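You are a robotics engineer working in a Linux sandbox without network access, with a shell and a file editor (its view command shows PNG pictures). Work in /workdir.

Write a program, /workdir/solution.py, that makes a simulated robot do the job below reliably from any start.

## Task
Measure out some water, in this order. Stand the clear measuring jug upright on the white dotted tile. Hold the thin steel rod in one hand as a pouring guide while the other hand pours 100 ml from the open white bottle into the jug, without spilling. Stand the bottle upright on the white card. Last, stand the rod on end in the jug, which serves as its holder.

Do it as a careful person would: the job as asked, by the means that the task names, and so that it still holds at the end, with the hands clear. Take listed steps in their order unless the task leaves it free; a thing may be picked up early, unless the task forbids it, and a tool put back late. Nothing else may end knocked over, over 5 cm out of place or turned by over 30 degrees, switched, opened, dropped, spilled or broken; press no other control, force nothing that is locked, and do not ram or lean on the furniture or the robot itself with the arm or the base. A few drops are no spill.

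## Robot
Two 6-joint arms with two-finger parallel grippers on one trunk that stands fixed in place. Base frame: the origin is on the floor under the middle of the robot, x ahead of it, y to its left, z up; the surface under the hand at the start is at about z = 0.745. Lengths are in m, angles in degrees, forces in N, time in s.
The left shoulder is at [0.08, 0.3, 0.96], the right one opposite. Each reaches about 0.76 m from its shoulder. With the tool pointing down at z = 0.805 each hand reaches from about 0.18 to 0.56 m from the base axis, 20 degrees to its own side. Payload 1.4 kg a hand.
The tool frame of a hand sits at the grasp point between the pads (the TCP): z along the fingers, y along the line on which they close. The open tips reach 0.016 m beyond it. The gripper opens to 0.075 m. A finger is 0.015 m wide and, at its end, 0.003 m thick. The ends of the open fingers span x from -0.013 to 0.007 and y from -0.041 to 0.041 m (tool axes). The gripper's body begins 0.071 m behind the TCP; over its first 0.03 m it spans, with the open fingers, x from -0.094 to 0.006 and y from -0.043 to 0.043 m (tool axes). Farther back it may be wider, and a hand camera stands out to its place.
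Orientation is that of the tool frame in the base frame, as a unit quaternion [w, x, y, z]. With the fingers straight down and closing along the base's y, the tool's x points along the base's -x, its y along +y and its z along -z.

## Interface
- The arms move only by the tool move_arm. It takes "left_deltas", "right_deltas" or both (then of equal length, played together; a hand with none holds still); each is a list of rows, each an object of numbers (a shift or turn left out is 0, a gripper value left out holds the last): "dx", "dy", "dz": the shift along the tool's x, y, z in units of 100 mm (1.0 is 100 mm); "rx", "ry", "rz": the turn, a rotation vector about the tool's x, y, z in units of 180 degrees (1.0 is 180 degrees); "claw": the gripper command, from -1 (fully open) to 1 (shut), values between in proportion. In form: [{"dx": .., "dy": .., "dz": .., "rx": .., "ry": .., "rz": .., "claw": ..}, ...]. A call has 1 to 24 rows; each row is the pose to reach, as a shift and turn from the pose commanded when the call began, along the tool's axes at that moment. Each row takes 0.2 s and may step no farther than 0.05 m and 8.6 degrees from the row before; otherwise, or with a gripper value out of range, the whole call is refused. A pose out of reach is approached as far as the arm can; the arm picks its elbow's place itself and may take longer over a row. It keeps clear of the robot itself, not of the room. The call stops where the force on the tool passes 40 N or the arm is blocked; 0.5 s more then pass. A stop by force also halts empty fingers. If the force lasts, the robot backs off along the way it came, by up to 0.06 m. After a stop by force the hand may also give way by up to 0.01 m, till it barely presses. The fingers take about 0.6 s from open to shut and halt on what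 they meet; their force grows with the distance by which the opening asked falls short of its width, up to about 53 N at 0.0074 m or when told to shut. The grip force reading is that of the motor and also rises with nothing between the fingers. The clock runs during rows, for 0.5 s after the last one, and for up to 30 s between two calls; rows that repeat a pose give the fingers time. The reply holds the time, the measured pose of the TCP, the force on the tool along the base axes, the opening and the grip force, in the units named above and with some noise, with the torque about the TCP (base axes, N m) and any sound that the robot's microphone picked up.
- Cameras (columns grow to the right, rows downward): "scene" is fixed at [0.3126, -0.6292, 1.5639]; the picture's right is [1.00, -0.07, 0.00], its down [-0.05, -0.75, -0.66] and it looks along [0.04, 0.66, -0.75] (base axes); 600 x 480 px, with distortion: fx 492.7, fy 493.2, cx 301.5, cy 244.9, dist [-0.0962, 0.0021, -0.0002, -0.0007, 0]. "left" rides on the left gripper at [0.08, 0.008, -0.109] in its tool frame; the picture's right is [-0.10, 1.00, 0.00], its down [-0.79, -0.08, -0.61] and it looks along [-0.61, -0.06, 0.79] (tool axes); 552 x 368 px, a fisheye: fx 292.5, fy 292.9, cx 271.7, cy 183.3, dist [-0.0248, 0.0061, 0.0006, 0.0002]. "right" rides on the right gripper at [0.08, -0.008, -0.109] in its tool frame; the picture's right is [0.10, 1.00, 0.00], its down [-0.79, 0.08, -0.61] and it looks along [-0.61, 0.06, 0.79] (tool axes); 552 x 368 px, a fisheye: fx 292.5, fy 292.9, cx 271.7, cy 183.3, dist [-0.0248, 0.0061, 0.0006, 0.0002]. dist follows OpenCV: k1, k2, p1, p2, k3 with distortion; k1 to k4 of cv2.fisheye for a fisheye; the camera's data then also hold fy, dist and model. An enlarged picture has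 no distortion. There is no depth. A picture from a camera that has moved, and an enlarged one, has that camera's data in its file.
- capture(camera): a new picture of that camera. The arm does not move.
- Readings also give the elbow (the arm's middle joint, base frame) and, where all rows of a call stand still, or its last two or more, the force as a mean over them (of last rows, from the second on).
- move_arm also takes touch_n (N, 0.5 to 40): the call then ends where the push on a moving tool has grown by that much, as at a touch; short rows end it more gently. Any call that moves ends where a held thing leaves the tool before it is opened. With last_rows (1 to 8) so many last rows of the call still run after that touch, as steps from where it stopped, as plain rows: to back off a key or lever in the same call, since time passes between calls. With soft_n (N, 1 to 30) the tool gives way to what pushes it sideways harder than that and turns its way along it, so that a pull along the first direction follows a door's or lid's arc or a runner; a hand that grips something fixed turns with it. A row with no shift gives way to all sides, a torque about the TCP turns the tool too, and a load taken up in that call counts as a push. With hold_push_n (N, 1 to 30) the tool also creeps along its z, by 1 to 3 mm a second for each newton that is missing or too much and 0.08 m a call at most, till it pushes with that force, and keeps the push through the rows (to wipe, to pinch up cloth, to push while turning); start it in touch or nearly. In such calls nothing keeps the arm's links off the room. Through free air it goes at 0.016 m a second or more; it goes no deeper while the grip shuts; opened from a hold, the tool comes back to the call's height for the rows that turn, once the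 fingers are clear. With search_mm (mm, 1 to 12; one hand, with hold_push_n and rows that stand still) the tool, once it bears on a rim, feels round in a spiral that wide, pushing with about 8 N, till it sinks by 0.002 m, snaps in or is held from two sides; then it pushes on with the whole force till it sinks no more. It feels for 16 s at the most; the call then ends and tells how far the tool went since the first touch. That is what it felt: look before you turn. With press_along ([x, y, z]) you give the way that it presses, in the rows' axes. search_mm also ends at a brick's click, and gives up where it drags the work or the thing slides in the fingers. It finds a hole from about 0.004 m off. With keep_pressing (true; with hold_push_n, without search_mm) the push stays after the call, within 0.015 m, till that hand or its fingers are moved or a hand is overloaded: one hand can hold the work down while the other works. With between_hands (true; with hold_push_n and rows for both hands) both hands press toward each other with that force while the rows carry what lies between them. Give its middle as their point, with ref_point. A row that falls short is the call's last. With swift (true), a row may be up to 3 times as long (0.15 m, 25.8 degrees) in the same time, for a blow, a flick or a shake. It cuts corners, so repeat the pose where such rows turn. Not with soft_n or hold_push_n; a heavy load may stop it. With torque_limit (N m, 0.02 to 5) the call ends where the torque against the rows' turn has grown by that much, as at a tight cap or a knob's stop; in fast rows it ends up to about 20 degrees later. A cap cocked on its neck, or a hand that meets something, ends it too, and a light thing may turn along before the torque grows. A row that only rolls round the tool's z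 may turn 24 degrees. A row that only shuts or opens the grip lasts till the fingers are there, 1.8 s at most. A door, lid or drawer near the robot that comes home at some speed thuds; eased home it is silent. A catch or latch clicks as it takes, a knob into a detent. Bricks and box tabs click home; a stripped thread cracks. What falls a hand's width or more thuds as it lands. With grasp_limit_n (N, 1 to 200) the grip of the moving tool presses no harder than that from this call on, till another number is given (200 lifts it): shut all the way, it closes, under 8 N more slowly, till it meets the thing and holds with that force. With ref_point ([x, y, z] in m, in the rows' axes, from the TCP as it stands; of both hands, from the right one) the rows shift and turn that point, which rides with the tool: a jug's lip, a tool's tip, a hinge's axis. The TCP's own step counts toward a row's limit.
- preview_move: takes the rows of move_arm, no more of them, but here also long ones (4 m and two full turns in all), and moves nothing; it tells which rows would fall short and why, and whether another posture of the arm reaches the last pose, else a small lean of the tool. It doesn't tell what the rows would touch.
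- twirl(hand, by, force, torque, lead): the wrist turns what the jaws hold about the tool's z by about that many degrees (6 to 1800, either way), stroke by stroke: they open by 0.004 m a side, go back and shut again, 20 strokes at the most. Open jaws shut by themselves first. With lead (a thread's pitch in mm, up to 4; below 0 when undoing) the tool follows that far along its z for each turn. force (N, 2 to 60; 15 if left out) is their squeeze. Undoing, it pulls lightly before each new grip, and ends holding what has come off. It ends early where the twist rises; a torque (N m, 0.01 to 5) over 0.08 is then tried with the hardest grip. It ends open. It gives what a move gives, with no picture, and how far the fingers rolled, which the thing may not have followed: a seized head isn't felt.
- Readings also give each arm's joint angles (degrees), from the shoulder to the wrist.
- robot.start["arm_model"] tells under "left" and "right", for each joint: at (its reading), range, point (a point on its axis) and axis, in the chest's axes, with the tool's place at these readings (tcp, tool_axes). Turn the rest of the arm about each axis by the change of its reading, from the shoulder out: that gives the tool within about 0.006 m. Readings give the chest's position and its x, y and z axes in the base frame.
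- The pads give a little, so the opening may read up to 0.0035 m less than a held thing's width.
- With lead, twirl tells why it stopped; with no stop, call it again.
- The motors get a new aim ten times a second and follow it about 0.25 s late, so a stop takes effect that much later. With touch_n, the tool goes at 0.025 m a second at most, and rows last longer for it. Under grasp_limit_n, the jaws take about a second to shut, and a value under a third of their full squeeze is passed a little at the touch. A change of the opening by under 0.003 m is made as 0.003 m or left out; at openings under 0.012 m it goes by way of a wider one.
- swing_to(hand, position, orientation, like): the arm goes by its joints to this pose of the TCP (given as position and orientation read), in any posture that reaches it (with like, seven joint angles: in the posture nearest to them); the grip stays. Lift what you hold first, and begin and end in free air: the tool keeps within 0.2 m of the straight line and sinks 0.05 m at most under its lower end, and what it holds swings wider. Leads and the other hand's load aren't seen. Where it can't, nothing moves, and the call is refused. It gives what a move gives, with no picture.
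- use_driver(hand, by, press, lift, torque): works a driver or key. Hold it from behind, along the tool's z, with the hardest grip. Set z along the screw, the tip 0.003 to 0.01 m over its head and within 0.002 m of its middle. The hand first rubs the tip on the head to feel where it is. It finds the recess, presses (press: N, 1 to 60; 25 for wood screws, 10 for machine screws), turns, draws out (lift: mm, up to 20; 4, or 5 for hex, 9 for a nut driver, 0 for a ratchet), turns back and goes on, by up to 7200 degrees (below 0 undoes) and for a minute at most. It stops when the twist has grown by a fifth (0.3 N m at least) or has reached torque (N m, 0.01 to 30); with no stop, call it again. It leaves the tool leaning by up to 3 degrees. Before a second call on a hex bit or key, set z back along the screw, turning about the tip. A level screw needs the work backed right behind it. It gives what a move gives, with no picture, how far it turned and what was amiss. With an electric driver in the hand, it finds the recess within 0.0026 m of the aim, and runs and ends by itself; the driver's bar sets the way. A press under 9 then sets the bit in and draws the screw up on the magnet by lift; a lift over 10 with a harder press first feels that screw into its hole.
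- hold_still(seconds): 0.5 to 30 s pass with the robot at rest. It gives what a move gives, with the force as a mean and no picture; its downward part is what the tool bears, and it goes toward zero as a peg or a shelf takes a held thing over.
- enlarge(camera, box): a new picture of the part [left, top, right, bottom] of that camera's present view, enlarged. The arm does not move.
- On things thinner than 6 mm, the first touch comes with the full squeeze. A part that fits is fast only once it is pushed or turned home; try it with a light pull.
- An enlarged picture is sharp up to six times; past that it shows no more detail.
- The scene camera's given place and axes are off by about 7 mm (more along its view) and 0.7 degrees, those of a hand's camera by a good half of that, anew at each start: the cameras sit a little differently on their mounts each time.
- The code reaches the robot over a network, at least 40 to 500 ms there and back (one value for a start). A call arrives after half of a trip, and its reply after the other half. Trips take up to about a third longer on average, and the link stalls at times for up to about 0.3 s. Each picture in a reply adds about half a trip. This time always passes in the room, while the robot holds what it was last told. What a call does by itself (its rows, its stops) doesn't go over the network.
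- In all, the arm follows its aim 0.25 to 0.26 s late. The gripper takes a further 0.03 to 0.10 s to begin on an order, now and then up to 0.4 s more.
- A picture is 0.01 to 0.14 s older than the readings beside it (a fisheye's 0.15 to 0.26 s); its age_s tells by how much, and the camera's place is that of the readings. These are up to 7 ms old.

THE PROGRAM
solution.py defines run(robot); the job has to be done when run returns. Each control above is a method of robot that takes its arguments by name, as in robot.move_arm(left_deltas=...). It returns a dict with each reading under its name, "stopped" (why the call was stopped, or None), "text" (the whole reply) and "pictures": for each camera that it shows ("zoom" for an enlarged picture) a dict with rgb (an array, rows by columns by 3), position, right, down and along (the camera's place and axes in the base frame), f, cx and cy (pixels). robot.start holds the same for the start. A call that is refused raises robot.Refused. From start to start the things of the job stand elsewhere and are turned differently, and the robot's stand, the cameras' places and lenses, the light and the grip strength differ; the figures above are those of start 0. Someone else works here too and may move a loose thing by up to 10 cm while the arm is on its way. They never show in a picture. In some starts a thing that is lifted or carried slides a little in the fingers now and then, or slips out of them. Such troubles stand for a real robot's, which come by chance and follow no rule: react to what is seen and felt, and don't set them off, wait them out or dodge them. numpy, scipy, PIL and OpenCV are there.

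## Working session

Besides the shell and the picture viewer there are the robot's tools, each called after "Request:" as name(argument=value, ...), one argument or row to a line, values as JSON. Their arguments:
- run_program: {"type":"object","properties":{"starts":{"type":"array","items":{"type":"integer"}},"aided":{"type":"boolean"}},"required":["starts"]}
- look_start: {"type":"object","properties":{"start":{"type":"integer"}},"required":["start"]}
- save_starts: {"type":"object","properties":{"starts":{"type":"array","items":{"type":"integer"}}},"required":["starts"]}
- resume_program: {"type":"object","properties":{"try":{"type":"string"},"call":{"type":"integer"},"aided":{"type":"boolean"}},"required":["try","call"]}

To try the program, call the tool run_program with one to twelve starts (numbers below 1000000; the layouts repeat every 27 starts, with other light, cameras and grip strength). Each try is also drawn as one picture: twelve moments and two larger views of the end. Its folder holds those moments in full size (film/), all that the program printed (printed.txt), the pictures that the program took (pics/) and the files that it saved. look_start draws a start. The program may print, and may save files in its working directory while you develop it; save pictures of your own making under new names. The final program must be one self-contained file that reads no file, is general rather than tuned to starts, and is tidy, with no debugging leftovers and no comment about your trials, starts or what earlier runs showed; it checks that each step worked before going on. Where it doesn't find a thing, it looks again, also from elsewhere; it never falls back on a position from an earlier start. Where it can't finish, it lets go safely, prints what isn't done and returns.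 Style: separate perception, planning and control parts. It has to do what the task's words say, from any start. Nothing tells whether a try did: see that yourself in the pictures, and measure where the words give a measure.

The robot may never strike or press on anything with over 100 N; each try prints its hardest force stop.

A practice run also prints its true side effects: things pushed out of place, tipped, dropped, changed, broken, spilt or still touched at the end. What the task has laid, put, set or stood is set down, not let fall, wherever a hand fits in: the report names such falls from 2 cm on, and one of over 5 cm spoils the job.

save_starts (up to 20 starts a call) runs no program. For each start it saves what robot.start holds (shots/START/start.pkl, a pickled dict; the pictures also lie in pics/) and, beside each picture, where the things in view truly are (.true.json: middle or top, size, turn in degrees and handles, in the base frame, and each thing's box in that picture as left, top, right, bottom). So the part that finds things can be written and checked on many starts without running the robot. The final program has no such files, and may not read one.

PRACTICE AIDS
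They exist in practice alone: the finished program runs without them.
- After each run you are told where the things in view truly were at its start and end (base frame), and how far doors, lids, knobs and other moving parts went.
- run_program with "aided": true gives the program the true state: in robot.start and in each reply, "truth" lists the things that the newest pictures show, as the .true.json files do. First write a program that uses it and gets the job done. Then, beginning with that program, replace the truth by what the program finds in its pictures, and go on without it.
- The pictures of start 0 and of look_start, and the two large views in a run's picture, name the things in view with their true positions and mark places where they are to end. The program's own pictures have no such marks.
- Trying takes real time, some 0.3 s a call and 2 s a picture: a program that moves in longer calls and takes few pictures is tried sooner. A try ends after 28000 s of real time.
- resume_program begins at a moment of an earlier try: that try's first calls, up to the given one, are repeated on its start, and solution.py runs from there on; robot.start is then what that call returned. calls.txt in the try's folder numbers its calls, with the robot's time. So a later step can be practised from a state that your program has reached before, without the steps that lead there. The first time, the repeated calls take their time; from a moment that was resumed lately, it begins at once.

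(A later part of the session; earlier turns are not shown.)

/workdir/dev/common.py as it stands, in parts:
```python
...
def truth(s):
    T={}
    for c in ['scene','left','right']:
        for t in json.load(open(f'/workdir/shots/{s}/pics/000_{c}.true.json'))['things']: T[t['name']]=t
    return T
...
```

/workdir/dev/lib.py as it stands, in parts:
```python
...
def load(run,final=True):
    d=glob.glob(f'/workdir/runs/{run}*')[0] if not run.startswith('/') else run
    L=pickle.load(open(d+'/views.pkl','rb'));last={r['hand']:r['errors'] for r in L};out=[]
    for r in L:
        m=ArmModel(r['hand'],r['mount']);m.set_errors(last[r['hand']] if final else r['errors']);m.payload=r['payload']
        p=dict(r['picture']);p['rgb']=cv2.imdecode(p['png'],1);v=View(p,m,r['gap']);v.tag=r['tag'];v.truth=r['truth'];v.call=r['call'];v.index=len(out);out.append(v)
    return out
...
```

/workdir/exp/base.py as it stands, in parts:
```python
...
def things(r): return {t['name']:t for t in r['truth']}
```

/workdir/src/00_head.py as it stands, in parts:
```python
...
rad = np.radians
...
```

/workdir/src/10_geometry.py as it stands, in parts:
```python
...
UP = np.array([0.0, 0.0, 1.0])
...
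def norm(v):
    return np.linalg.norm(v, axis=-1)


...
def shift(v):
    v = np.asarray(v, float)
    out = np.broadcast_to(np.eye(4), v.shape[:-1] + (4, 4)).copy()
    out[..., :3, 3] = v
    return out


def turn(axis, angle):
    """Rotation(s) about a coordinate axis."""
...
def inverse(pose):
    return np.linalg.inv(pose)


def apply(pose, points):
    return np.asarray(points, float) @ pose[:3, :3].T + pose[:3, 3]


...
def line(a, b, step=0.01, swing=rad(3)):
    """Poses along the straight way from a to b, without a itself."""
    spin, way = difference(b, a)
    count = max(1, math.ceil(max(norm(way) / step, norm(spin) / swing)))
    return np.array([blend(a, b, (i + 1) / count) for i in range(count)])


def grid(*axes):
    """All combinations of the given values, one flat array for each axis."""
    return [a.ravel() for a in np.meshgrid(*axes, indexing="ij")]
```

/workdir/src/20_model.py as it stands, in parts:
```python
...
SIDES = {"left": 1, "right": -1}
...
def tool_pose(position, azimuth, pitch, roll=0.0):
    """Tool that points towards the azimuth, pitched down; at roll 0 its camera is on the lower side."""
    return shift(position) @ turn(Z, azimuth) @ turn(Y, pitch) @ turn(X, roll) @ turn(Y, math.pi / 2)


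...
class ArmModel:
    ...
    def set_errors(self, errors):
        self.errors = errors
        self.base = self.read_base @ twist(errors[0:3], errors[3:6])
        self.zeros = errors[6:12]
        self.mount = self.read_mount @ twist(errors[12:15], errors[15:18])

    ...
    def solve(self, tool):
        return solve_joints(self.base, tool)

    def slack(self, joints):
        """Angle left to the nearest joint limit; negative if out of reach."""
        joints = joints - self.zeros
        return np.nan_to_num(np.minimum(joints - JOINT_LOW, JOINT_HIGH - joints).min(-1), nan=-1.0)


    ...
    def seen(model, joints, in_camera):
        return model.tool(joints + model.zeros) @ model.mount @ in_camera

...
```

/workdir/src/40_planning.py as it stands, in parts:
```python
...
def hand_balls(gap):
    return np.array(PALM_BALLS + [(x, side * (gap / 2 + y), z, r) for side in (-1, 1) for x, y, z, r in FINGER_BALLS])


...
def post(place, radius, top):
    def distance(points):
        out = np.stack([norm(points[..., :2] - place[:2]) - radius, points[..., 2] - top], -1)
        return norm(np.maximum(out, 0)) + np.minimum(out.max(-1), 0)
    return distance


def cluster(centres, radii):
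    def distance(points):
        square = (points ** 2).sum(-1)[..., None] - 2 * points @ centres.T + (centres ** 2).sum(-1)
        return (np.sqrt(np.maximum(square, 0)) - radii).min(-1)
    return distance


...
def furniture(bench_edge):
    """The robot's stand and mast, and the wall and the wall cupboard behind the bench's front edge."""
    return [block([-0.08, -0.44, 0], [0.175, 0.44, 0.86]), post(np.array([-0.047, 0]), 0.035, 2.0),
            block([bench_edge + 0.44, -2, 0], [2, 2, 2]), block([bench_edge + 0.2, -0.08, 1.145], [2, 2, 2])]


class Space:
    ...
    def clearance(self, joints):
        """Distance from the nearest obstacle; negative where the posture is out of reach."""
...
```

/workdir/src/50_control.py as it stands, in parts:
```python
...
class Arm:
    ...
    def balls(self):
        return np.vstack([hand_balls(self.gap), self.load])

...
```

```bash
cd /workdir && cat src/30_views.py src/32_tile.py src/40_planning.py
```

```text
# ======================================================================================
# Perception: pictures
# ======================================================================================

BENCH = 0.745
TILE_TOP = BENCH + 0.016


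def gripper_outlines(gap):
    """Convex pieces of the gripper that its own camera sees, in the tool frame."""
    pieces = [[(x, y, z) for x in (-0.094, 0.006) for y in (-0.047, 0.047) for z in (-0.1, -0.062)]]
    for side in (-1, 1):
        shape = [(0.006, 0, 0.016), (-0.008, 0, 0.016), (0.006, 0.005, 0.016), (0.006, 0.011, -0.012),
                 (0.006, 0.027, -0.048), (0.006, 0.028, -0.07), (0.006, -0.001, -0.07), (-0.05, -0.001, -0.04)]
        pieces.append([(x, side * (gap / 2 + y), z) for x, y, z in shape])
    return [np.array(piece) for piece in pieces]


class View:
    """A picture from a hand's camera, with the camera's true pose."""

    def __init__(self, picture, model, gap):
        self.rgb = picture["rgb"]
        self.size = np.array(self.rgb.shape[1::-1])
        self.focal = np.array([picture["f"], picture.get("fy", picture["f"])])
        self.centre = np.array([picture["cx"], picture["cy"]])
        self.fisheye = np.array(picture["dist"], float) if picture.get("model") == "fisheye" else None
        self.model, self.gap = model, gap
        self.read_tool = camera_pose(picture) @ inverse(model.read_mount)
        self.locate()

    def locate(self):
        self.tool = self.model.tool(self.model.true_joints(self.read_tool))
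        self.pose = self.tool @ self.model.mount
        self.eye = self.pose[:3, 3]
        self.free = np.ones(self.rgb.shape[:2], np.uint8)
        for piece in gripper_outlines(self.gap):
            self.hide(apply(self.tool, piece), 0.002)

    def hide(self, points, margin=0.0):
        """Mark the convex outline of these points as not to be used."""
        pixels = self.project(points)
        if np.isfinite(pixels).all():
            outline = cv2.convexHull(np.clip(pixels, -5000, 5000).astype(np.int32))
            width = round(2 * margin * self.focal[0] / norm(points.mean(0) - self.eye))
            cv2.fillConvexPoly(self.free, outline, 0)
            cv2.polylines(self.free, [outline], True, 0, max(1, min(width, 100)))

    def project(self, points):
        local = (np.asarray(points, float) - self.eye) @ self.pose[:3, :3]
        if self.fisheye is None:
            scale = 1 / np.where(local[..., 2] > 0.005, local[..., 2], np.nan)
        else:
            off_axis = norm(local[..., :2]) + 1e-12
            angle = np.arctan2(off_axis, local[..., 2])
            scale = angle * np.polyval([*self.fisheye[::-1], 1], np.minimum(angle, 1.6) ** 2) / off_axis
        return self.centre + self.focal * local[..., :2] * scale[..., None]

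    def normalised(self, pixels):
        flat = (np.asarray(pixels, float).reshape(-1, 2) - self.centre) / self.focal
        if self.fisheye is None:
            return flat
        return cv2.fisheye.undistortPoints(flat[:, None], np.eye(3), self.fisheye)[:, 0]

    def rays(self, pixels):
        flat = self.normalised(pixels)
        return unit(np.c_[flat, np.ones(len(flat))] @ self.pose[:3, :3].T)

    def on_level(self, pixels, height):
        rays = self.rays(pixels)
        return self.eye + rays * ((height - self.eye[2]) / rays[:, 2:])

    def usable(self, pixels):
        inside = ((pixels >= 1) & (pixels <= self.size - 2)).all(-1)
        if self.fisheye is not None:
            inside &= norm(pixels - self.centre) < 1.02 * self.focal[0]
        index = np.where(inside[..., None], pixels + 0.5, 0).astype(int)
        return inside & (self.free[index[..., 1], index[..., 0]] > 0)

    def box_round(self, points):
        """Square part of this picture that holds the points, as far as they are in it."""
        pixels = np.clip(self.project(points), 0, self.size)
        low, high = np.nanmin(pixels, 0), np.nanmax(pixels, 0)
        side = int(np.clip((high - low).max(), self.size[0] / 6, self.size[1]))
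        corner = np.clip((low + high - side) / 2, 0, self.size - side).astype(int)
        return [int(v) for v in (*corner, *(corner + side))]


def camera_pose(picture):
    pose = shift(picture["position"])
    pose[:3, :3] = Rotation.from_matrix(np.array([picture["right"], picture["down"], picture["along"]]).T).as_matrix()
    return pose


def sample(image, pixels):
    """Bilinear look-up in an image at an array of pixel positions."""
    flat = np.nan_to_num(pixels, nan=-1.0).astype(np.float32).reshape(-1, 2)
    count = len(flat)
    flat = np.pad(flat, ((0, -count % 1024), (0, 0))).reshape(-1, 1024, 2)
    values = cv2.remap(image, flat, None, cv2.INTER_LINEAR, borderMode=cv2.BORDER_REPLICATE)
    return values.reshape((-1,) + image.shape[2:])[:count].reshape(pixels.shape[:-1] + image.shape[2:])


def blur(image, sigma):
    return cv2.GaussianBlur(image, (0, 0), sigma)


def grey(view):
    return view.rgb.astype(np.float32).mean(2)


def ring(centre, radius, count=24):
    return np.asarray(centre, float) + radius * heading(np.arange(count) * 2 * math.pi / count)


# ======================================================================================
# Perception: the tile
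# ======================================================================================

DOT_PITCH = 0.012
TILE_DOTS = np.array([[(i - 3) * DOT_PITCH, (j - 2.5) * DOT_PITCH, 0] for i in range(7) for j in range(6)])
TILE_MIDDLE = np.array([0, -0.0085, 0])  # from the middle of the dots, towards the lettering


def dark_spots(view, size):
    """Centres of small dark spots on a lighter ground; size is their spacing in pixels."""
    smooth = blur(grey(view), max(0.5, size / 25))
    ground = cv2.morphologyEx(smooth, cv2.MORPH_CLOSE, np.ones((int(size * 0.8) | 1,) * 2, np.uint8))
    depth = 1 - smooth / np.maximum(ground, 10)
    count, _, boxes, _ = cv2.connectedComponentsWithStats((depth > 0.28).astype(np.uint8))
    spots = []
    for left, top, width, height, area in boxes[1:count]:
        if area < 0.5 * width * height or not size / 8 < max(width, height) < 0.7 * size or min(left, top) < 2:
            continue
        weight = np.maximum(depth[top - 1:top + height + 1, left - 1:left + width + 1] - 0.12, 0)
        spots.append(np.array(ndimage.center_of_mass(weight))[::-1] + [left - 1, top - 1])
    spots = np.array(spots).reshape(-1, 2)
    return spots[view.usable(spots)]


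def dot_lattices(view, spots):
    """Yields the spots that form a full 7 x 6 lattice, in the order of TILE_DOTS up to a half turn."""
    places = view.on_level(spots, TILE_TOP)[:, :2]
    flat = view.normalised(spots)
    apart = norm(places[:, None] - places)
    for seed in np.argsort(np.abs(np.sort(apart, 1)[:, 1:5] - DOT_PITCH).sum(1))[:15]:
        steps = places[np.argsort(apart[seed])[1:5]] - places[seed]
        areas = steps[0, 0] * steps[:, 1] - steps[0, 1] * steps[:, 0]
        if areas.max() < 0.4 * DOT_PITCH ** 2:
            continue
        cells = (places - places[seed]) @ np.linalg.inv(np.array([steps[0], steps[areas.argmax()]]))
        for reach, slack in ((1, 0.25), (2, 0.25), (3, 0.15), (6, 0.12), (6, 0.1)):
            whole = np.round(cells)
            fits = (np.abs(cells - whole).max(1) < slack) & (np.abs(whole).max(1) <= reach)
            mapping = cv2.findHomography(flat[fits], whole[fits])[0] if fits.sum() >= 6 else None
            if mapping is None:
                break
            cells = cv2.perspectiveTransform(flat[None], mapping)[0]
        else:
            table = np.full((13, 13), -1)
            table[tuple((whole[fits] + 6).astype(int).T)] = np.flatnonzero(fits)
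            for turned in (table, np.rot90(table)):
                for i, j in zip(*grid(range(7), range(8))):
                    if (turned[i:i + 7, j:j + 6] >= 0).all():
                        yield spots[turned[i:i + 7, j:j + 6].ravel()]


def tile_in_camera(view, near):
    """Pose of the tile's dot grid in the camera frame, or None."""
    spots = dark_spots(view, DOT_PITCH * view.focal[0] / norm(near - view.eye))
    if len(spots) < len(TILE_DOTS):
        return None
    for dots in dot_lattices(view, spots):
        flat = view.normalised(dots)
        _, spin, way = cv2.solvePnP(TILE_DOTS, flat, np.eye(3), None, flags=cv2.SOLVEPNP_IPPE)
        spin, way = cv2.solvePnPRefineLM(TILE_DOTS, flat, np.eye(3), None, spin, way)
        pose = twist(spin.ravel(), way.ravel())
        local = apply(pose, TILE_DOTS)
        if norm(local[:, :2] / local[:, 2:] - flat).max() * way[2, 0] > 0.0005:
            continue
        # The tile reaches farther beyond the dots on the side of its lettering.
        strips = np.array([[(x, y, 0) for x in np.linspace(-0.04, 0.04, 9)] for y in (-0.054, 0.054)])
        light = np.median(sample(grey(view), view.project(apply(view.pose @ pose, strips))), 1)
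        return pose if light[0] > light[1] else pose @ turn(Z, math.pi)
    return None


# ======================================================================================
# Planning: free space
# ======================================================================================

# The arm as balls (x, y, z, radius) in the frames of its links.
LINK_BALLS = {1: [(0, 0, z, 0.038) for z in (0.1, 0.16, 0.22)],
              2: [(0, 0, 0, 0.05), (0.04, 0, 0.05, 0.045)] + [(x, 0, 0.06, 0.036) for x in (0.09, 0.14, 0.19, 0.245)],
              3: [(0.04, 0, 0.03, 0.035), (0.074, 0, 0.065, 0.04)]}
PALM_BALLS = ([(-0.044, 0, z, 0.032) for z in (-0.166, -0.135, -0.105)]
              + [(0.09, 0, -0.122, 0.023), (0.055, 0, -0.122, 0.01), (0.02, 0, -0.122, 0.01)]
              + [(x, y, -0.08, 0.019) for x in (-0.011, -0.044, -0.077) for y in (-0.027, 0, 0.027)])
FINGER_BALLS = [(0, 0.002, 0.01, 0.007), (-0.003, 0.004, -0.002, 0.009), (-0.006, 0.006, -0.016, 0.012),
                (-0.006, 0.011, -0.036, 0.014), (-0.027, 0.008, -0.03, 0.014), (-0.006, 0.014, -0.055, 0.016),
                (-0.035, 0.014, -0.052, 0.016), (-0.06, 0.016, -0.052, 0.013), (-0.085, 0.018, -0.053, 0.011)]


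def hand_balls(gap):
    return np.array(PALM_BALLS + [(x, side * (gap / 2 + y), z, r) for side in (-1, 1) for x, y, z, r in FINGER_BALLS])


def arm_balls(model, joints, hand):
    """Centres (..., n, 3) and radii of the balls that stand for the arm and for the hand with its load."""
    frames = model.frames(joints)
    centres, radii = [], []
    for link, balls in [*LINK_BALLS.items(), (5, hand)]:
        balls, frame = np.array(balls, float), frames[..., link, :, :]
        centres.append(balls[:, :3] @ np.swapaxes(frame[..., :3, :3], -1, -2) + frame[..., None, :3, 3])
        radii.append(balls[:, 3])
    return np.concatenate(centres, -2), np.concatenate(radii)


def block(low, high):
    """An obstacle is a function that gives the distance of points from it."""
    middle, half = (np.array(high) + low) / 2, (np.array(high) - low) / 2

    def distance(points):
        out = np.abs(points - middle) - half
        return norm(np.maximum(out, 0)) + np.minimum(out.max(-1), 0)
    return distance


def post(place, radius, top):
    def distance(points):
        out = np.stack([norm(points[..., :2] - place[:2]) - radius, points[..., 2] - top], -1)
        return norm(np.maximum(out, 0)) + np.minimum(out.max(-1), 0)
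    return distance


def cluster(centres, radii):
    def distance(points):
        square = (points ** 2).sum(-1)[..., None] - 2 * points @ centres.T + (centres ** 2).sum(-1)
        return (np.sqrt(np.maximum(square, 0)) - radii).min(-1)
    return distance


def bench_top(points):
    return points[..., 2] - BENCH


def furniture(bench_edge):
    """The robot's stand and mast, and the wall and the wall cupboard behind the bench's front edge."""
    return [block([-0.08, -0.44, 0], [0.175, 0.44, 0.86]), post(np.array([-0.047, 0]), 0.035, 2.0),
            block([bench_edge + 0.44, -2, 0], [2, 2, 2]), block([bench_edge + 0.2, -0.08, 1.145], [2, 2, 2])]


class Space:
    """What one arm, with a given hand and load, may do among obstacles."""

    def __init__(self, model, hand, obstacles):
        self.model, self.hand, self.obstacles = model, hand, obstacles
        self.random = np.random.default_rng(0)

    def clearance(self, joints):
        """Distance from the nearest obstacle; negative where the posture is out of reach."""
        joints = np.asarray(joints)
        reached = self.model.slack(joints) >= 0
        out = np.full(joints.shape[:-1], -1.0)
        if reached.any():
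            centres, radii = arm_balls(self.model, joints[reached], self.hand)
            out[reached] = np.min([(obstacle(centres) - radii).min(-1) for obstacle in self.obstacles], 0)
        return out

    def route(self, start, goal, margin=0.025):
        """Joint postures that lead from start to goal, or None."""
        start = np.clip(start, JOINT_LOW + self.model.zeros + 1e-6, JOINT_HIGH + self.model.zeros - 1e-6)
        ends = self.clearance([start, goal]) - 0.002

        def free(a, b):
            joints = np.linspace(a, b, int(np.abs(b - a).max() / 0.04) + 2)
            allowed = [end + 0.04 * np.abs(joints - at).max(1) for end, at in zip(ends, (start, goal))]
            return (self.clearance(joints) >= np.minimum(margin, np.minimum(*allowed))).all()

        if free(start, goal):
            return [goal]
        spread = self.random.uniform(0.1, 0.9, (500, 1))
        stops = start + (goal - start) * self.random.uniform(0, 1, (500, 1)) + spread * self.random.normal(size=(500, 6))
        stops = stops[self.clearance(stops) >= margin]
        stops = stops[np.argsort(norm(stops - start) + norm(stops - goal))]
        early, late = [], []
        for stop in stops:
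            leaves, arrives = free(start, stop), free(stop, goal)
            if leaves and arrives:
                return [stop, goal]
            early += [stop] * bool(leaves)
            late += [stop] * bool(arrives)
        for first in early[:20]:
            for second in late[:20]:
                if free(first, second):
                    return [first, second, goal]
        return None

    def viewpoints(self, target, radius, distances, elevations, margin=0.03):
        """Postures from which a ball round the target shows whole, beyond the fingertips."""
        count = 6000
        distance, elevation = self.random.uniform(*distances, count), self.random.uniform(*elevations, count)
        azimuth, spin = self.random.uniform(-math.pi, math.pi, (2, count))
        spare = np.maximum(rad(14) - radius / distance, 0)
        across, down = self.random.uniform(-0.4, 0.4, count), rad(-22) + spare * self.random.uniform(-1, 1, count)
        cameras = (tool_pose(target, azimuth, elevation, spin) @ shift(np.outer(-distance, UP))
                   @ turn(Y, -across) @ turn(X, down))
        joints = self.model.solve(cameras @ inverse(self.model.mount))
        return joints[self.clearance(joints) >= margin]


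def varied(postures, start, count):
    """Postures as unlike each other as may be, in an order that makes for short ways."""
    chosen = [postures[norm(postures - start).argmin()]]
    weights = np.array([1, 1.5, 1.5, 1.2, 1.2, 0.6])
    while len(chosen) < count:
        chosen.append(postures[np.min([norm((postures - c) * weights) for c in chosen], 0).argmax()])
    tour = [start]
    while chosen:
        tour.append(chosen.pop(int(np.argmin([np.abs(c - tour[-1]).max() for c in chosen]))))
    return tour[1:]
```

```bash
cd /workdir && cat src/50_control.py dev/rec.py exp/e3.py dev/lib.py
```

```text
# ======================================================================================
# Control
# ======================================================================================

MAX_ROWS = 24


class Link:
    """The robot's calls, and its newest readings."""

    def __init__(self, robot):
        self.robot, self.readings = robot, robot.start

    def call(self, name, **arguments):
        try:
            reply = getattr(self.robot, name)(**arguments)
        except self.robot.Refused as refusal:
            raise Trouble(f"the robot refused {name}: {refusal}") from None
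        if "left_position" in reply:
            self.readings = reply
        return reply

    def wait(self, seconds):
        self.call("hold_still", seconds=seconds)


class Arm:
    """Moves one arm to true poses, and takes pictures with its camera."""

    def __init__(self, link, name):
        self.link, self.name = link, name
        self.aim = self.read_pose()  # the reading that the present command is expected to give
        self.load = np.empty((0, 4))  # what the hand carries, as balls in the tool frame
        picture = link.call("capture", camera=name)["pictures"][name]
        self.model = ArmModel(name, inverse(self.aim) @ camera_pose(picture))

    def reading(self, what):
        return self.link.readings[f"{self.name}_{what}"]

    def read_pose(self):
        pose = shift(self.reading("position"))
        pose[:3, :3] = Rotation.from_quat(np.roll(self.reading("orientation"), -1)).as_matrix()
        return pose

    @property
    def gap(self):
        return self.reading("finger_gap")

    @property
    def joints(self):
        return self.model.true_joints(self.read_pose())

    @property
    def pose(self):
        return self.model.tool(self.joints)

    def balls(self):
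        return np.vstack([hand_balls(self.gap), self.load])

    def send(self, aims, gap=None, **options):
        """Play poses, as they are to read, one a row. Returns why the robot stopped, or None."""
        for first in range(0, len(aims), MAX_ROWS):
            part = aims[first:first + MAX_ROWS]
            steps = inverse(self.aim) @ part
            values = np.c_[steps[:, :3, 3] * 10, rotation_vector(steps) / math.pi]
            rows = [dict(zip(("dx", "dy", "dz", "rx", "ry", "rz"), map(float, row))) for row in values]
            if gap is not None:
                rows[0]["claw"] = float(np.clip(1 - 2 * gap / FULL_GAP, -1, 1))
            stopped = self.link.call("move_arm", **{f"{self.name}_deltas": rows}, **options)["stopped"]
            self.aim = self.read_pose() if stopped else part[-1]
            if stopped:
                return stopped
        return None

    def follow(self, postures, step=0.035, swing=rad(7), **options):
        """Pass through closely spaced joint postures, at no more than this step and swing a row."""
        aims = [self.aim, *self.model.read_tool(np.array(postures))]
        spin, way = difference(np.array(aims[1:]), np.array(aims[:-1]))
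        progress = np.r_[0, np.cumsum(np.maximum(norm(way) / step, norm(spin) / swing) + 1e-9)]
        count = math.ceil(progress[-1]) + 1
        # Half steps at both ends make for a soft start and stop.
        marks = np.r_[(np.arange(count - 1) + 0.5) / (count - 1), 1] * progress[-1]
        index = np.interp(marks, progress, np.arange(len(aims)))
        below = np.minimum(index.astype(int), len(aims) - 2)
        return self.send(np.array([blend(aims[i], aims[i + 1], at - i) for i, at in zip(below, index)]), **options)

    def travel(self, route, **options):
        """Go through free air by way of these joint postures."""
        corners = [self.model.true_joints(self.aim), *route]
        postures = np.vstack([np.linspace(a, b, int(np.abs(b - a).max() / 0.02) + 2)[1:]
                              for a, b in zip(corners, corners[1:])])
        stopped = self.follow(postures, **options)
        if stopped:
            raise Trouble(f"the {self.name} arm was stopped: {stopped}")
        self.aim = blend(self.aim, self.read_pose(), 0.3)

    def glide(self, *poses, step=0.02, swing=rad(5), **options):
        """Take the tool along straight lines through these true poses. Returns why it stopped, or None."""
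        corners = [self.model.tool(self.model.true_joints(self.aim)), *poses]
        postures = self.model.solve(np.concatenate([line(a, b) for a, b in zip(corners, corners[1:])]))
        if not np.isfinite(postures).all():
            raise Trouble(f"a pose is out of the {self.name} arm's reach")
        return self.follow(postures, step, swing, **options)

    def settle(self, pose, tolerance=0.001):
        """Work off the lag that friction and load leave."""
        for _ in range(3):
            spin, way = difference(pose, self.pose)
            if norm(way) < tolerance and norm(spin) < 8 * tolerance:
                return
            self.aim = self.read_pose()
            self.glide(pose)

    def grip(self, gap, **options):
        self.send(np.array([self.aim] * 3), gap, **options)

    def look(self):
        picture = self.link.call("capture", camera=self.name)["pictures"][self.name]
        return View(picture, self.model, self.gap)

    def zoom(self, wide, points):
        picture = self.link.call("enlarge", camera=self.name, box=wide.box_round(points))["pictures"]["zoom"]
        return View(picture, self.model, self.gap)



# ---- dev recorder
import pickle as _pickle, time as _time, os as _os
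np.set_printoptions(precision=4,suppress=True,linewidth=170)
_REC={'views':[],'calls':0,'truth':None,'tag':''}
_call=Link.call
def _rec_call(self,name,**a):
    r=_call(self,name,**a);_REC['calls']+=1
    if r.get('truth'):
        _REC['truth']={**(_REC['truth'] or {}),**{t['name']:t for t in r['truth']}}
    if r.get('stopped'): print('  [stop]',_REC['calls'],name,r['stopped'])
    if 'sound' in r['text'] or 'hear' in r['text']: print('  [sound]',_REC['calls'],[l for l in r['text'].split('\n') if 'sound' in l or 'hear' in l])
    return r
Link.call=_rec_call
_vinit=View.__init__
def _rec_view(self,picture,model,gap):
    _vinit(self,picture,model,gap)
    p={k:v for k,v in picture.items() if k!='rgb'};p['png']=cv2.imencode('.png',picture['rgb'])[1]
    _REC['views'].append(dict(picture=p,hand=model.name,gap=gap,errors=model.errors.copy(),mount=model.read_mount,payload=model.payload,truth=_REC['truth'],call=_REC['calls'],tag=_REC['tag']))
View.__init__=_rec_view
def tag(t): _REC['tag']=t
_run=run
def run(robot):
    t=_time.time()
    if robot.start.get('truth'): _REC['truth']={x['name']:x for x in robot.start['truth']}
    try: _run(robot)
    finally:
        _pickle.dump(_REC['views'],open('views.pkl','wb'));print('real time',round(_time.time()-t),'calls',_REC['calls'],'pictures',len(_REC['views']))
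def true_obs(arms,arm,skip=()):
    tr=_REC['truth'];o=[a for a in arms.values() if a is not arm][0]
    obs=[bench_top]+furniture(tr['bottle cap']['centre'][0]-.34)+[cluster(*arm_balls(o.model,o.joints,o.balls())),post(np.array(tr['calibration tile']['centre']),.07,TILE_TOP)]
    if 'jug' not in skip: obs.append(post(np.array(tr['measuring jug']['centre']),.088,tr['measuring jug']['foot_top_z'][1]))
    if 'bottle' not in skip: obs.append(post(np.array(tr['water bottle']['centre']),.035,.935))
    return obs
def prelude(robot):
    link=Link(robot);link.wait(.5);arms={h:Arm(link,h) for h in SIDES};L,R=arms['left'],arms['right']
    a=L.pose;a[0,3]=.28;L.glide(a,tool_pose([.28,.3,1.0],0,rad(75)))
    a=R.pose;a[2,3]=.93;a[0,3]=min(a[0,3],.48);R.glide(a,tool_pose([a[0,3],-.32,1.0],0,rad(75)))
    c=np.array(_REC['truth']['calibration tile']['centre'])+[0,0,.008];sight=[];tag('cal')
    for arm in arms.values():
        sp=Space(arm.model,arm.balls(),true_obs(arms,arm));home=arm.joints
        V=sp.viewpoints(c,.06,(.2,.36),(rad(35),rad(88)));print(len(V),'viewpoints')
        for q in varied(V,arm.joints,9):
            r=sp.route(arm.joints,q)
            if r is None: print('no route');continue
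            arm.travel(r);w=arm.look();z=arm.zoom(w,ring(c,.085));T=tile_in_camera(z,c)
            if T is None: print('no tile',len(_REC['views'])-1)
            else: sight.append((arm.model,z.read_tool,T))
        arm.travel(sp.route(arm.joints,home))
    t=_time.time();T,mis=calibrate([a.model for a in arms.values()],sight);print('cal',_time.time()-t,apply(T,TILE_MIDDLE)-c,mis.round(1))
    for a in arms.values(): print(a.name,(a.model.errors/ERROR_SIZES).round(1))
    return link,arms,T
def run(robot):
    link,arms,T=prelude(robot);tr=_REC['truth']
    for name,h,rr,dist in (('measuring jug','left',.1,(.25,.36)),('measuring jug','right',.1,(.25,.42)),('water bottle','right',.1,(.26,.34)),('extension bar','left',.08,(.18,.26))):
        arm=arms[h];sp=Space(arm.model,arm.balls(),true_obs(arms,arm));home=arm.joints;c=np.array(tr[name]['centre']);tag(name)
        V=sp.viewpoints(c,rr,dist,(rad(5),rad(88)));print(name,len(V))
        for q in varied(V,arm.joints,5):
            r=sp.route(arm.joints,q)
            if r is None: print('no route');continue
            arm.travel(r);w=arm.look();z=arm.zoom(w,np.vstack([ring(c+[0,0,s*tr[name]['size'][2]/2],tr[name]['size'][0]/2+.005) for s in (-1,1)]))
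        arm.travel(sp.route(arm.joints,home))
import glob,pickle,sys,os
for _f in sorted(glob.glob('/workdir/src/[0-5]*.py')): exec(compile(open(_f).read(),_f,'exec'))
from common import tile as montage
np.set_printoptions(precision=4,suppress=True,linewidth=170)
def load(run,final=True):
    d=glob.glob(f'/workdir/runs/{run}*')[0] if not run.startswith('/') else run
    L=pickle.load(open(d+'/views.pkl','rb'));last={r['hand']:r['errors'] for r in L};out=[]
    for r in L:
        m=ArmModel(r['hand'],r['mount']);m.set_errors(last[r['hand']] if final else r['errors']);m.payload=r['payload']
        p=dict(r['picture']);p['rgb']=cv2.imdecode(p['png'],1);v=View(p,m,r['gap']);v.tag=r['tag'];v.truth=r['truth'];v.call=r['call'];v.index=len(out);out.append(v)
    return out
def bgr(v,mask=False):
    im=v.rgb[:,:,::-1].copy()
    if mask:
        cv2.drawContours(im,cv2.findContours(v.free,1,1)[0],-1,(255,0,255),1)
    cv2.putText(im,str(v.index),(4,14),0,.5,(0,255,255));return im
def dots(im,v,pts,col=(0,0,255),s=1):
    for u in v.project(np.reshape(pts,(-1,3))):
        if np.isfinite(u).all() and np.abs(u).max()<5000: cv2.circle(im,tuple(((u+.5)*s*16-8).astype(int)),8,col,-1,cv2.LINE_AA,4)
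    return im
```

View /workdir/start0/pics/000_scene.png

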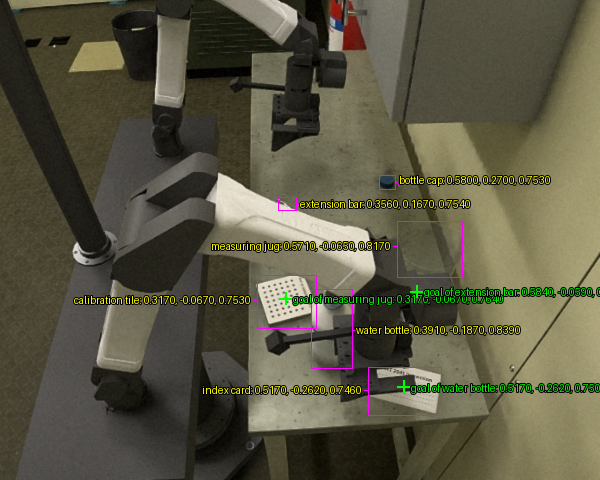

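```bash
cd /workdir && cat dev/common.py && python3 -c "
import json,glob
print(glob.glob('shots/0/**',recursive=True))
for t in json.load(open(glob.glob('shots/0/**/*scene*.true.json',recursive=True)[0])): print(t)
"; ls runs runs/007*
```

```text
import pickle,json,numpy as np,cv2
np.set_printoptions(precision=4,suppress=True,linewidth=170)
def start(s): return pickle.load(open(f'/workdir/shots/{s}/start.pkl','rb'))
def truth(s):
    T={}
    for c in ['scene','left','right']:
        for t in json.load(open(f'/workdir/shots/{s}/pics/000_{c}.true.json'))['things']: T[t['name']]=t
    return T
def rays(P,uv):
    uv=np.array(uv,float).reshape(-1,1,2)
    K=np.array([[P['f'],0,P['cx']],[0,P.get('fy',P['f']),P['cy']],[0,0,1]])
    if P.get('model')=='fisheye': n=cv2.fisheye.undistortPoints(uv,K,np.array(P['dist'],float))
    elif 'dist' in P: n=cv2.undistortPoints(uv,K,np.array(P['dist'],float))
    else: n=cv2.undistortPoints(uv,K,None)
    n=n.reshape(-1,2);d=n[:,:1]*np.array(P['right'])+n[:,1:]*np.array(P['down'])+np.array(P['along'])
    return d/np.linalg.norm(d,axis=1,keepdims=True)
def tri(os_,ds):
    A=np.zeros((3,3));b=np.zeros(3)
    for o,d in zip(os_,ds):
        M=np.eye(3)-np.outer(d,d);A+=M;b+=M@o
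    x=np.linalg.solve(A,b)
    return x,[round(float(np.linalg.norm(np.cross(x-o,d))),3) for o,d in zip(os_,ds)]
def tile(files,cols,out,scale=1):
    ims=[cv2.imread(f) if isinstance(f,str) else f for f in files]
    h=max(i.shape[0] for i in ims);w=max(i.shape[1] for i in ims)
    rows=(len(ims)+cols-1)//cols
    C=np.zeros((rows*h,cols*w,3),np.uint8)
    for k,i in enumerate(ims):
        if i.ndim==2: i=np.dstack([i]*3)
        C[k//cols*h:k//cols*h+i.shape[0],k%cols*w:k%cols*w+i.shape[1]]=i
    if scale!=1: C=cv2.resize(C,None,fx=scale,fy=scale,interpolation=cv2.INTER_AREA if scale<1 else cv2.INTER_CUBIC)
    cv2.imwrite(out,C)
['shots/0/', 'shots/0/start.pkl', 'shots/0/pics', 'shots/0/pics/000_scene.png', 'shots/0/pics/000_left.json', 'shots/0/pics/000_left.png', 'shots/0/pics/000_scene.json', 'shots/0/pics/000_scene.true.json', 'shots/0/pics/000_right.true.json', 'shots/0/pics/000_right.png', 'shots/0/pics/000_left.true.json', 'shots/0/pics/000_right.json']
time_s
things
runs:
003_start12
004_start26
005_start26
006_start12
006_start8
007_start4

runs/007_start4:
calls.txt
film
film.png
pics
printed.txt
solution.py
views.pkl
```

```bash
cd /workdir && python3 -c "
import sys;sys.path.insert(0,'dev')
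from common import *
for k,t in truth(0).items(): print(t)
for s in range(27):
    T=truth(s)
    print(s,' '.join(f\"{n.split()[-1]}({T[n]['centre'][0]:.2f},{T[n]['centre'][1]:.2f},{T[n].get('yaw_deg',T[n].get('turn',0)):.0f})\" if n in T else n+'-' for n in ['measuring jug','calibration tile','water bottle','index card','extension bar','bottle cap']))
"; cat runs/007_start4/printed.txt | tail -30
```

```text
{'name': 'measuring jug', 'centre': [0.571, -0.065, 0.817], 'size': [0.173, 0.12, 0.145], 'yaw': -155.0, 'tilt': 0, 'foot_top_z': [0.745, 0.89], 'handles': [[0.498, -0.099, 0.825]], 'box': [396, 205, 515, 351]}
{'name': 'calibration tile', 'centre': [0.317, -0.067, 0.753], 'size': [0.1, 0.1, 0.016], 'yaw': 104.0, 'tilt': 0, 'foot_top_z': [0.745, 0.761], 'box': [436, -38, 579, 123]}
{'name': 'extension bar', 'centre': [0.356, 0.167, 0.754], 'size': [0.15, 0.018, 0.019], 'yaw': 127.0, 'tilt': 0, 'foot_top_z': [0.745, 0.764], 'box': [552, 106, 596, 157]}
{'name': 'water bottle', 'centre': [0.391, -0.187, 0.839], 'size': [0.068, 0.068, 0.188], 'yaw': 163.0, 'tilt': 0, 'foot_top_z': [0.745, 0.933], 'box': [356, 46, 539, 302]}
{'name': 'index card', 'centre': [0.517, -0.262, 0.746], 'size': [0.127, 0.076, 0.002], 'yaw': -20.0, 'tilt': 0, 'foot_top_z': [0.745, 0.747], 'box': [238, 125, 349, 230]}
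{'name': 'bottle cap', 'centre': [0.58, 0.27, 0.753], 'size': [0.036, 0.036, 0.016], 'yaw': 0.0, 'tilt': 0, 'foot_top_z': [0.745, 0.761], 'box': [537, 221, 555, 241]}
0 jug(0.57,-0.07,0) tile(0.32,-0.07,0) bottle(0.39,-0.19,0) card(0.52,-0.26,0) bar(0.36,0.17,0) cap(0.58,0.27,0)
1 jug(0.57,0.13,0) tile(0.34,-0.00,0) bottle(0.41,-0.14,0) card(0.59,-0.11,0) bar(0.36,0.14,0) cap(0.63,0.32,0)
2 jug(0.69,0.13,0) tile(0.42,-0.06,0) bottle(0.37,-0.21,0) card(0.63,-0.23,0) bar(0.49,0.32,0) cap(0.68,0.32,0)
3 jug(0.46,0.04,0) tile(0.26,-0.08,0) bottle(0.39,-0.22,0) card(0.53,-0.20,0) bar(0.26,0.28,0) cap(0.53,0.32,0)
4 jug(0.48,-0.07,0) tile(0.29,-0.01,0) bottle(0.28,-0.23,0) card(0.57,-0.24,0) bar(0.39,0.19,0) cap(0.58,0.27,0)
5 jug(0.59,0.06,0) tile(0.34,-0.05,0) bottle(0.47,-0.20,0) card(0.59,-0.19,0) bar(0.39,0.29,0) cap(0.58,0.32,0)
6 jug(0.55,0.14,0) tile(0.45,-0.06,0) bottle(0.44,-0.22,0) card(0.64,-0.14,0) bar(0.41,0.32,0) cap(0.63,0.32,0)
7 jug(0.59,0.06,0) tile(0.38,-0.09,0) bottle(0.39,-0.29,0) card(0.55,-0.26,0) bar(0.33,0.23,0) cap(0.58,0.27,0)
8 jug(0.68,0.06,0) tile(0.47,-0.09,0) bottle(0.51,-0.28,0) card(0.76,-0.20,0) bar(0.47,0.24,0) cap(0.73,0.27,0)
9 jug(0.65,-0.09,0) tile(0.36,-0.03,0) bottle(0.36,-0.21,0) card(0.51,-0.22,0) bar(0.48,0.25,0) cap(0.63,0.27,0)
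10 jug(0.64,0.19,0) tile(0.39,0.01,0) bottle(0.37,-0.18,0) card(0.59,-0.07,0) bar(0.41,0.19,0) cap(0.63,0.37,0)
11 jug(0.67,0.20,0) tile(0.42,-0.09,0) bottle(0.38,-0.24,0) card(0.61,-0.23,0) bar(0.39,0.17,0) cap(0.68,0.32,0)
12 jug(0.56,0.08,0) tile(0.38,-0.00,0) bottle(0.29,-0.25,0) card(0.48,-0.19,0) bar(0.33,0.18,0) cap(0.58,0.27,0)
13 jug(0.46,0.16,0) tile(0.39,-0.08,0) bottle(0.38,-0.21,0) card(0.58,-0.26,0) bar(0.34,0.28,0) cap(0.58,0.27,0)
14 jug(0.55,0.04,0) tile(0.33,0.11,0) bottle(0.39,-0.08,0) card(0.58,-0.17,0) bar(0.34,0.29,0) cap(0.58,0.37,0)
15 jug(0.49,0.11,0) tile(0.34,0.03,0) bottle(0.33,-0.12,0) card(0.51,-0.15,0) bar(0.22,0.12,0) cap(0.53,0.37,0)
16 jug(0.49,-0.07,0) tile(0.30,-0.10,0) bottle(0.30,-0.29,0) card(0.53,-0.27,0) bar(0.38,0.11,0) cap(0.53,0.27,0)
17 jug(0.63,0.01,0) tile(0.42,-0.12,0) bottle(0.38,-0.28,0) card(0.56,-0.16,0) bar(0.42,0.13,0) cap(0.63,0.27,0)
18 jug(0.64,0.10,0) tile(0.45,0.02,0) bottle(0.37,-0.16,0) card(0.58,-0.16,0) bar(0.37,0.18,0) cap(0.63,0.37,0)
19 jug(0.58,0.16,0) tile(0.34,0.04,0) bottle(0.41,-0.24,0) card(0.52,-0.21,0) bar(0.34,0.23,0) cap(0.58,0.32,0)
20 jug(0.52,0.21,0) tile(0.34,0.05,0) bottle(0.29,-0.17,0) card(0.52,-0.03,0) bar(0.28,0.22,0) cap(0.53,0.37,0)
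21 jug(0.61,0.09,0) tile(0.47,-0.14,0) bottle(0.50,-0.28,0) card(0.66,-0.22,0) bar(0.46,0.25,0) cap(0.63,0.27,0)
22 jug(0.57,-0.01,0) tile(0.39,0.11,0) bottle(0.32,-0.23,0) card(0.49,-0.18,0) bar(0.40,0.27,0) cap(0.58,0.32,0)
23 jug(0.57,0.15,0) tile(0.31,-0.03,0) bottle(0.47,-0.16,0) card(0.61,-0.14,0) bar(0.40,0.13,0) cap(0.58,0.32,0)
24 jug(0.59,0.10,0) tile(0.41,0.03,0) bottle(0.37,-0.11,0) card(0.62,-0.08,0) bar(0.51,0.29,0) cap(0.63,0.32,0)
25 jug(0.51,0.10,0) tile(0.32,0.03,0) bottle(0.30,-0.17,0) card(0.48,-0.13,0) bar(0.26,0.24,0) cap(0.53,0.32,0)
26 jug(0.61,0.08,0) tile(0.39,-0.11,0) bottle(0.40,-0.24,0) card(0.60,-0.21,0) bar(0.42,0.03,0) cap(0.63,0.27,0)
883 viewpoints
no tile 9
no tile 15
779 viewpoints
no tile 21
cal 0.10305953025817871 [-0.0021  0.0026  0.    ] [0.4 1.3 0.6 0.2 0.5 0.7 0.3 1.2 0.8 1.1 1.4 0.5 1.2 0.5 0.9]
left [ 0.2 -1.4 -0.4 -0.2 -0.  -0.1 -0.1 -0.2  0.3 -0.1  0.3  0.2 -0.5 -0.8 -0.2 -1.2  0.5  0.5]
right [-0.7 -2.2  0.2  0.2  0.   0.1  0.   0.   0.4 -0.1  0.   0.4  0.4  0.9  1.1 -1.2  1.2  2. ]
measuring jug 277
measuring jug 433
water bottle 839
extension bar 866
no route
real time 138 calls 131 pictures 74
```

```bash
cd /workdir && cat > src/25_things.py <<'EOF'
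# ======================================================================================
# The things. Each has its frame at the middle of its foot; the rod's is at its middle.
# ======================================================================================

BENCH = 0.745
TILE_TOP = BENCH + 0.016
CARD_TOP = BENCH + 0.002
CARD_SIZE = np.array([0.127, 0.076])
CAP_RADIUS = 0.018

# The jug's x axis points to its handle.
JUG_HEIGHT, JUG_FOOT, JUG_RIM = 0.145, 0.0495, 0.06
JUG_TAPER = math.atan2(JUG_RIM - JUG_FOOT, JUG_HEIGHT)
JUG_OUTLINE = np.array([(0, 0), (JUG_FOOT, 0), (JUG_RIM, JUG_HEIGHT)])
JUG_FITTINGS = np.array([(-0.06, 0, 0.136, 0.012), (0.068, 0, 0.133, 0.011), (0.082, 0, 0.133, 0.011)]
                        + [(0.094, 0, z, 0.012) for z in np.linspace(0.038, 0.128, 7)])

BOTTLE_HEIGHT, BOTTLE_RADIUS, BOTTLE_LIP = 0.188, 0.034, 0.015
BOTTLE_BALLS = np.array([(0, 0, z, 0.035) for z in np.linspace(0.035, 0.124, 5)]
                        + [(0, 0, 0.15, 0.022), (0, 0, 0.172, 0.018)]
                        + [(0.024 * math.cos(a), 0.024 * math.sin(a), 0.011, 0.011) for a in np.arange(8) * math.pi / 4])

# The rod's x axis points from its thick end to its thin end.
ROD_LENGTH = 0.15
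ROD_BALLS = np.array([(x, 0, 0, 0.0095 if x < -0.04 else 0.007) for x in np.linspace(-0.067, 0.069, 13)])


def jug_radius(height):
    return JUG_FOOT + height * math.tan(JUG_TAPER)


def jug_balls():
    wall = [(*point, 0.012) for z in (0.012, 0.05, 0.09, 0.133) for point in ring([0, 0, z], jug_radius(z) - 0.01, 14)]
    return np.vstack([wall, JUG_FITTINGS])


def placed(pose, balls):
    return np.c_[apply(pose, balls[:, :3]), balls[:, 3]]


@dataclass
class Scene:
    """Where things were last seen."""
    bench_edge: float = 0.19
    poses: dict = field(default_factory=dict)

    def __getitem__(self, name):
        return self.poses[name]

    def place(self, name):
        return self.poses[name][:3, 3]


EOF
python3 - <<'EOF'
import re
p='/workdir/src/30_views.py';s=open(p).read()
s=s.replace('BENCH = 0.745\nTILE_TOP = BENCH + 0.016\n\n\n','')
ring=s[s.index('def ring('):]
s=s[:s.index('def ring(')]
open(p,'w').write(s)
p='/workdir/src/10_geometry.py';s=open(p).read();open(p,'w').write(s+ring)
p='/workdir/src/40_planning.py';s=open(p).read()
s=s.replace('''def bench_top(points):''','''def shell(pose, outline):
    """A thin wall that comes from turning an outline of (radius, height) points about the z axis."""
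    back, starts, steps = inverse(pose), outline[:-1], np.diff(outline, axis=0)

    def distance(points):
        local = apply(back, points)
        off = np.stack([norm(local[..., :2]), local[..., 2]], -1)[..., None, :] - starts
        share = np.clip((off * steps).sum(-1) / (steps ** 2).sum(-1), 0, 1)
        return norm(off - share[..., None] * steps).min(-1)
    return distance


def widened(obstacle, margin):
    return lambda points: obstacle(points) - margin


def bench_top(points):''')
s=s.replace('''def cluster(centres, radii):
    def''','''def cluster(balls):
    centres, radii = balls[:, :3], balls[:, 3]

    def''')
s=s.replace('''class Space:''','''def obstacles(scene, without=()):
    out = [bench_top, *furniture(scene.bench_edge)]
    for name, pose in scene.poses.items():
        if name in without:
            continue
        if name == "jug":
            out += [shell(pose, JUG_OUTLINE), cluster(placed(pose, JUG_FITTINGS))]
        elif name == "bottle":
            out.append(widened(cluster(placed(pose, BOTTLE_BALLS)), 0.005))
        elif name == "rod":
            out.append(cluster(placed(pose, ROD_BALLS)))
        elif name in ("tile", "cap"):
            out.append(post(pose[:3, 3], 0.07 if name == "tile" else CAP_RADIUS, TILE_TOP))
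    return out


class Space:''')
s=s.replace('''    def route(self''','''    def room(self, tools):
        """How much room there is at these poses of the tool, both from obstacles and from joint limits."""
        joints = self.model.solve(tools)
        return np.minimum(self.clearance(joints), 0.2 * self.model.slack(joints))

    def room_along(self, *poses):
        path = np.concatenate([line(a, b, 0.015, rad(6)) for a, b in zip(poses, poses[1:])])
        return self.room(path).min()

    def route(self''')
open(p,'w').write(s)
EOF
cat > dev/plan0.py <<'EOF'
from lib import *
from common import truth,start
def scene_from_truth(T):
    sc=Scene(T['bottle cap']['centre'][0]-.34)
    def P(n,z): t=T[n];return shift([*t['centre'][:2],z])@turn(Z,rad(t['yaw']))
    sc.poses=dict(jug=P('measuring jug',T['measuring jug']['foot_top_z'][0])@shift([-.0143,0,0]),tile=P('calibration tile',TILE_TOP),bottle=P('water bottle',T['water bottle']['foot_top_z'][0]),card=P('index card',CARD_TOP),rod=P('extension bar',BENCH+.008),cap=P('bottle cap',BENCH))
    return sc
def models():
    v=load('007');return {h:[x.model for x in v if x.model.name==h][0] for h in SIDES}
if __name__=='__main__':
    import time
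    M=models()
    for m in M.values(): m.set_errors(np.zeros(18))
    for s in range(27):
        sc=scene_from_truth(truth(s));m=M['right']
        # bottle grasp families
        al,pi_,ro,hh=grid(rad(np.arange(0,360,10)),rad([10,20,30,40]),[0,math.pi],[.085,.105])
        G=tool_pose(np.outer(hh,UP),al,pi_,ro)
        B=shift(sc.place('bottle'))
        sp=Space(m,hand_balls(.075),obstacles(sc,('bottle',)))
        pick=np.minimum(sp.room(B@G),sp.room(B@G@shift([0,0,-.06])))
        ok=pick>.008
        sc.poses['jug']=shift(sc.place('tile'))@turn(Z,rad(45))
        sp=Space(m,hand_balls(.075),obstacles(sc,('bottle',)))
        yw=turn(Z,rad(np.arange(0,360,10)))
        C=shift(sc.place('card'))@yw[:,None]@G[ok]
        put=np.minimum(sp.room(C),sp.room(C@shift([0,0,-.05]))).max(0)
        out=[]
        for r in (0,math.pi):
            k=ro[ok]==r
            out.append(f"roll{r:.0f}: n={k.sum():3d} pick={pick[ok][k].max() if k.any() else 0:.3f} both={np.minimum(pick[ok],put)[k].max() if k.any() else 0:.3f}")
        print(s,*out)
EOF
cd dev && time python3 plan0.py
```

```text
0 roll0: n= 62 pick=0.086 both=0.086 roll3: n= 38 pick=0.063 both=0.063
1 roll0: n= 83 pick=0.091 both=0.086 roll3: n= 35 pick=0.063 both=0.015
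2 roll0: n= 47 pick=0.091 both=0.091 roll3: n= 43 pick=0.063 both=0.031
3 roll0: n= 56 pick=0.091 both=0.066 roll3: n= 43 pick=0.063 both=0.039
4 roll0: n=  6 pick=0.032 both=0.032 roll3: n= 27 pick=0.047 both=0.043
5 roll0: n= 97 pick=0.091 both=0.065 roll3: n= 28 pick=0.063 both=0.026
6 roll0: n= 88 pick=0.091 both=0.046 roll3: n= 34 pick=0.063 both=-1.000
7 roll0: n= 63 pick=0.091 both=0.088 roll3: n= 47 pick=0.063 both=0.055
8 roll0: n= 99 pick=0.091 both=0.040 roll3: n= 26 pick=0.063 both=-1.000
9 roll0: n= 47 pick=0.091 both=0.091 roll3: n= 46 pick=0.063 both=0.063
10 roll0: n= 49 pick=0.091 both=0.072 roll3: n= 42 pick=0.063 both=-0.005
11 roll0: n= 52 pick=0.091 both=0.091 roll3: n= 43 pick=0.063 both=0.032
12 roll0: n=  5 pick=0.035 both=0.035 roll3: n= 26 pick=0.044 both=0.044
13 roll0: n= 49 pick=0.090 both=0.077 roll3: n= 42 pick=0.063 both=0.053
14 roll0: n= 71 pick=0.091 both=0.071 roll3: n= 35 pick=0.063 both=0.044
15 roll0: n= 32 pick=0.089 both=0.075 roll3: n= 25 pick=0.063 both=0.037
16 roll0: n=  8 pick=0.025 both=0.025 roll3: n= 32 pick=0.045 both=0.045
17 roll0: n= 52 pick=0.091 both=0.027 roll3: n= 46 pick=0.063 both=0.041
18 roll0: n= 49 pick=0.091 both=0.091 roll3: n= 40 pick=0.063 both=0.043
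19 roll0: n= 82 pick=0.091 both=0.091 roll3: n= 42 pick=0.063 both=0.063
20 roll0: n= 18 pick=0.053 both=0.047 roll3: n= 30 pick=0.063 both=0.006
21 roll0: n= 98 pick=0.091 both=0.039 roll3: n= 26 pick=0.063 both=0.012
22 roll0: n= 14 pick=0.061 both=0.061 roll3: n= 39 pick=0.063 both=0.063
23 roll0: n= 96 pick=0.091 both=0.056 roll3: n= 31 pick=0.063 both=0.029
24 roll0: n= 52 pick=0.091 both=0.065 roll3: n= 34 pick=0.063 both=0.005
25 roll0: n= 19 pick=0.062 both=0.062 roll3: n= 33 pick=0.063 both=0.049
26 roll0: n= 73 pick=0.086 both=0.075 roll3: n= 42 pick=0.063 both=0.027
real	0m3.657s
user	0m3.517s
sys	0m0.214s
```

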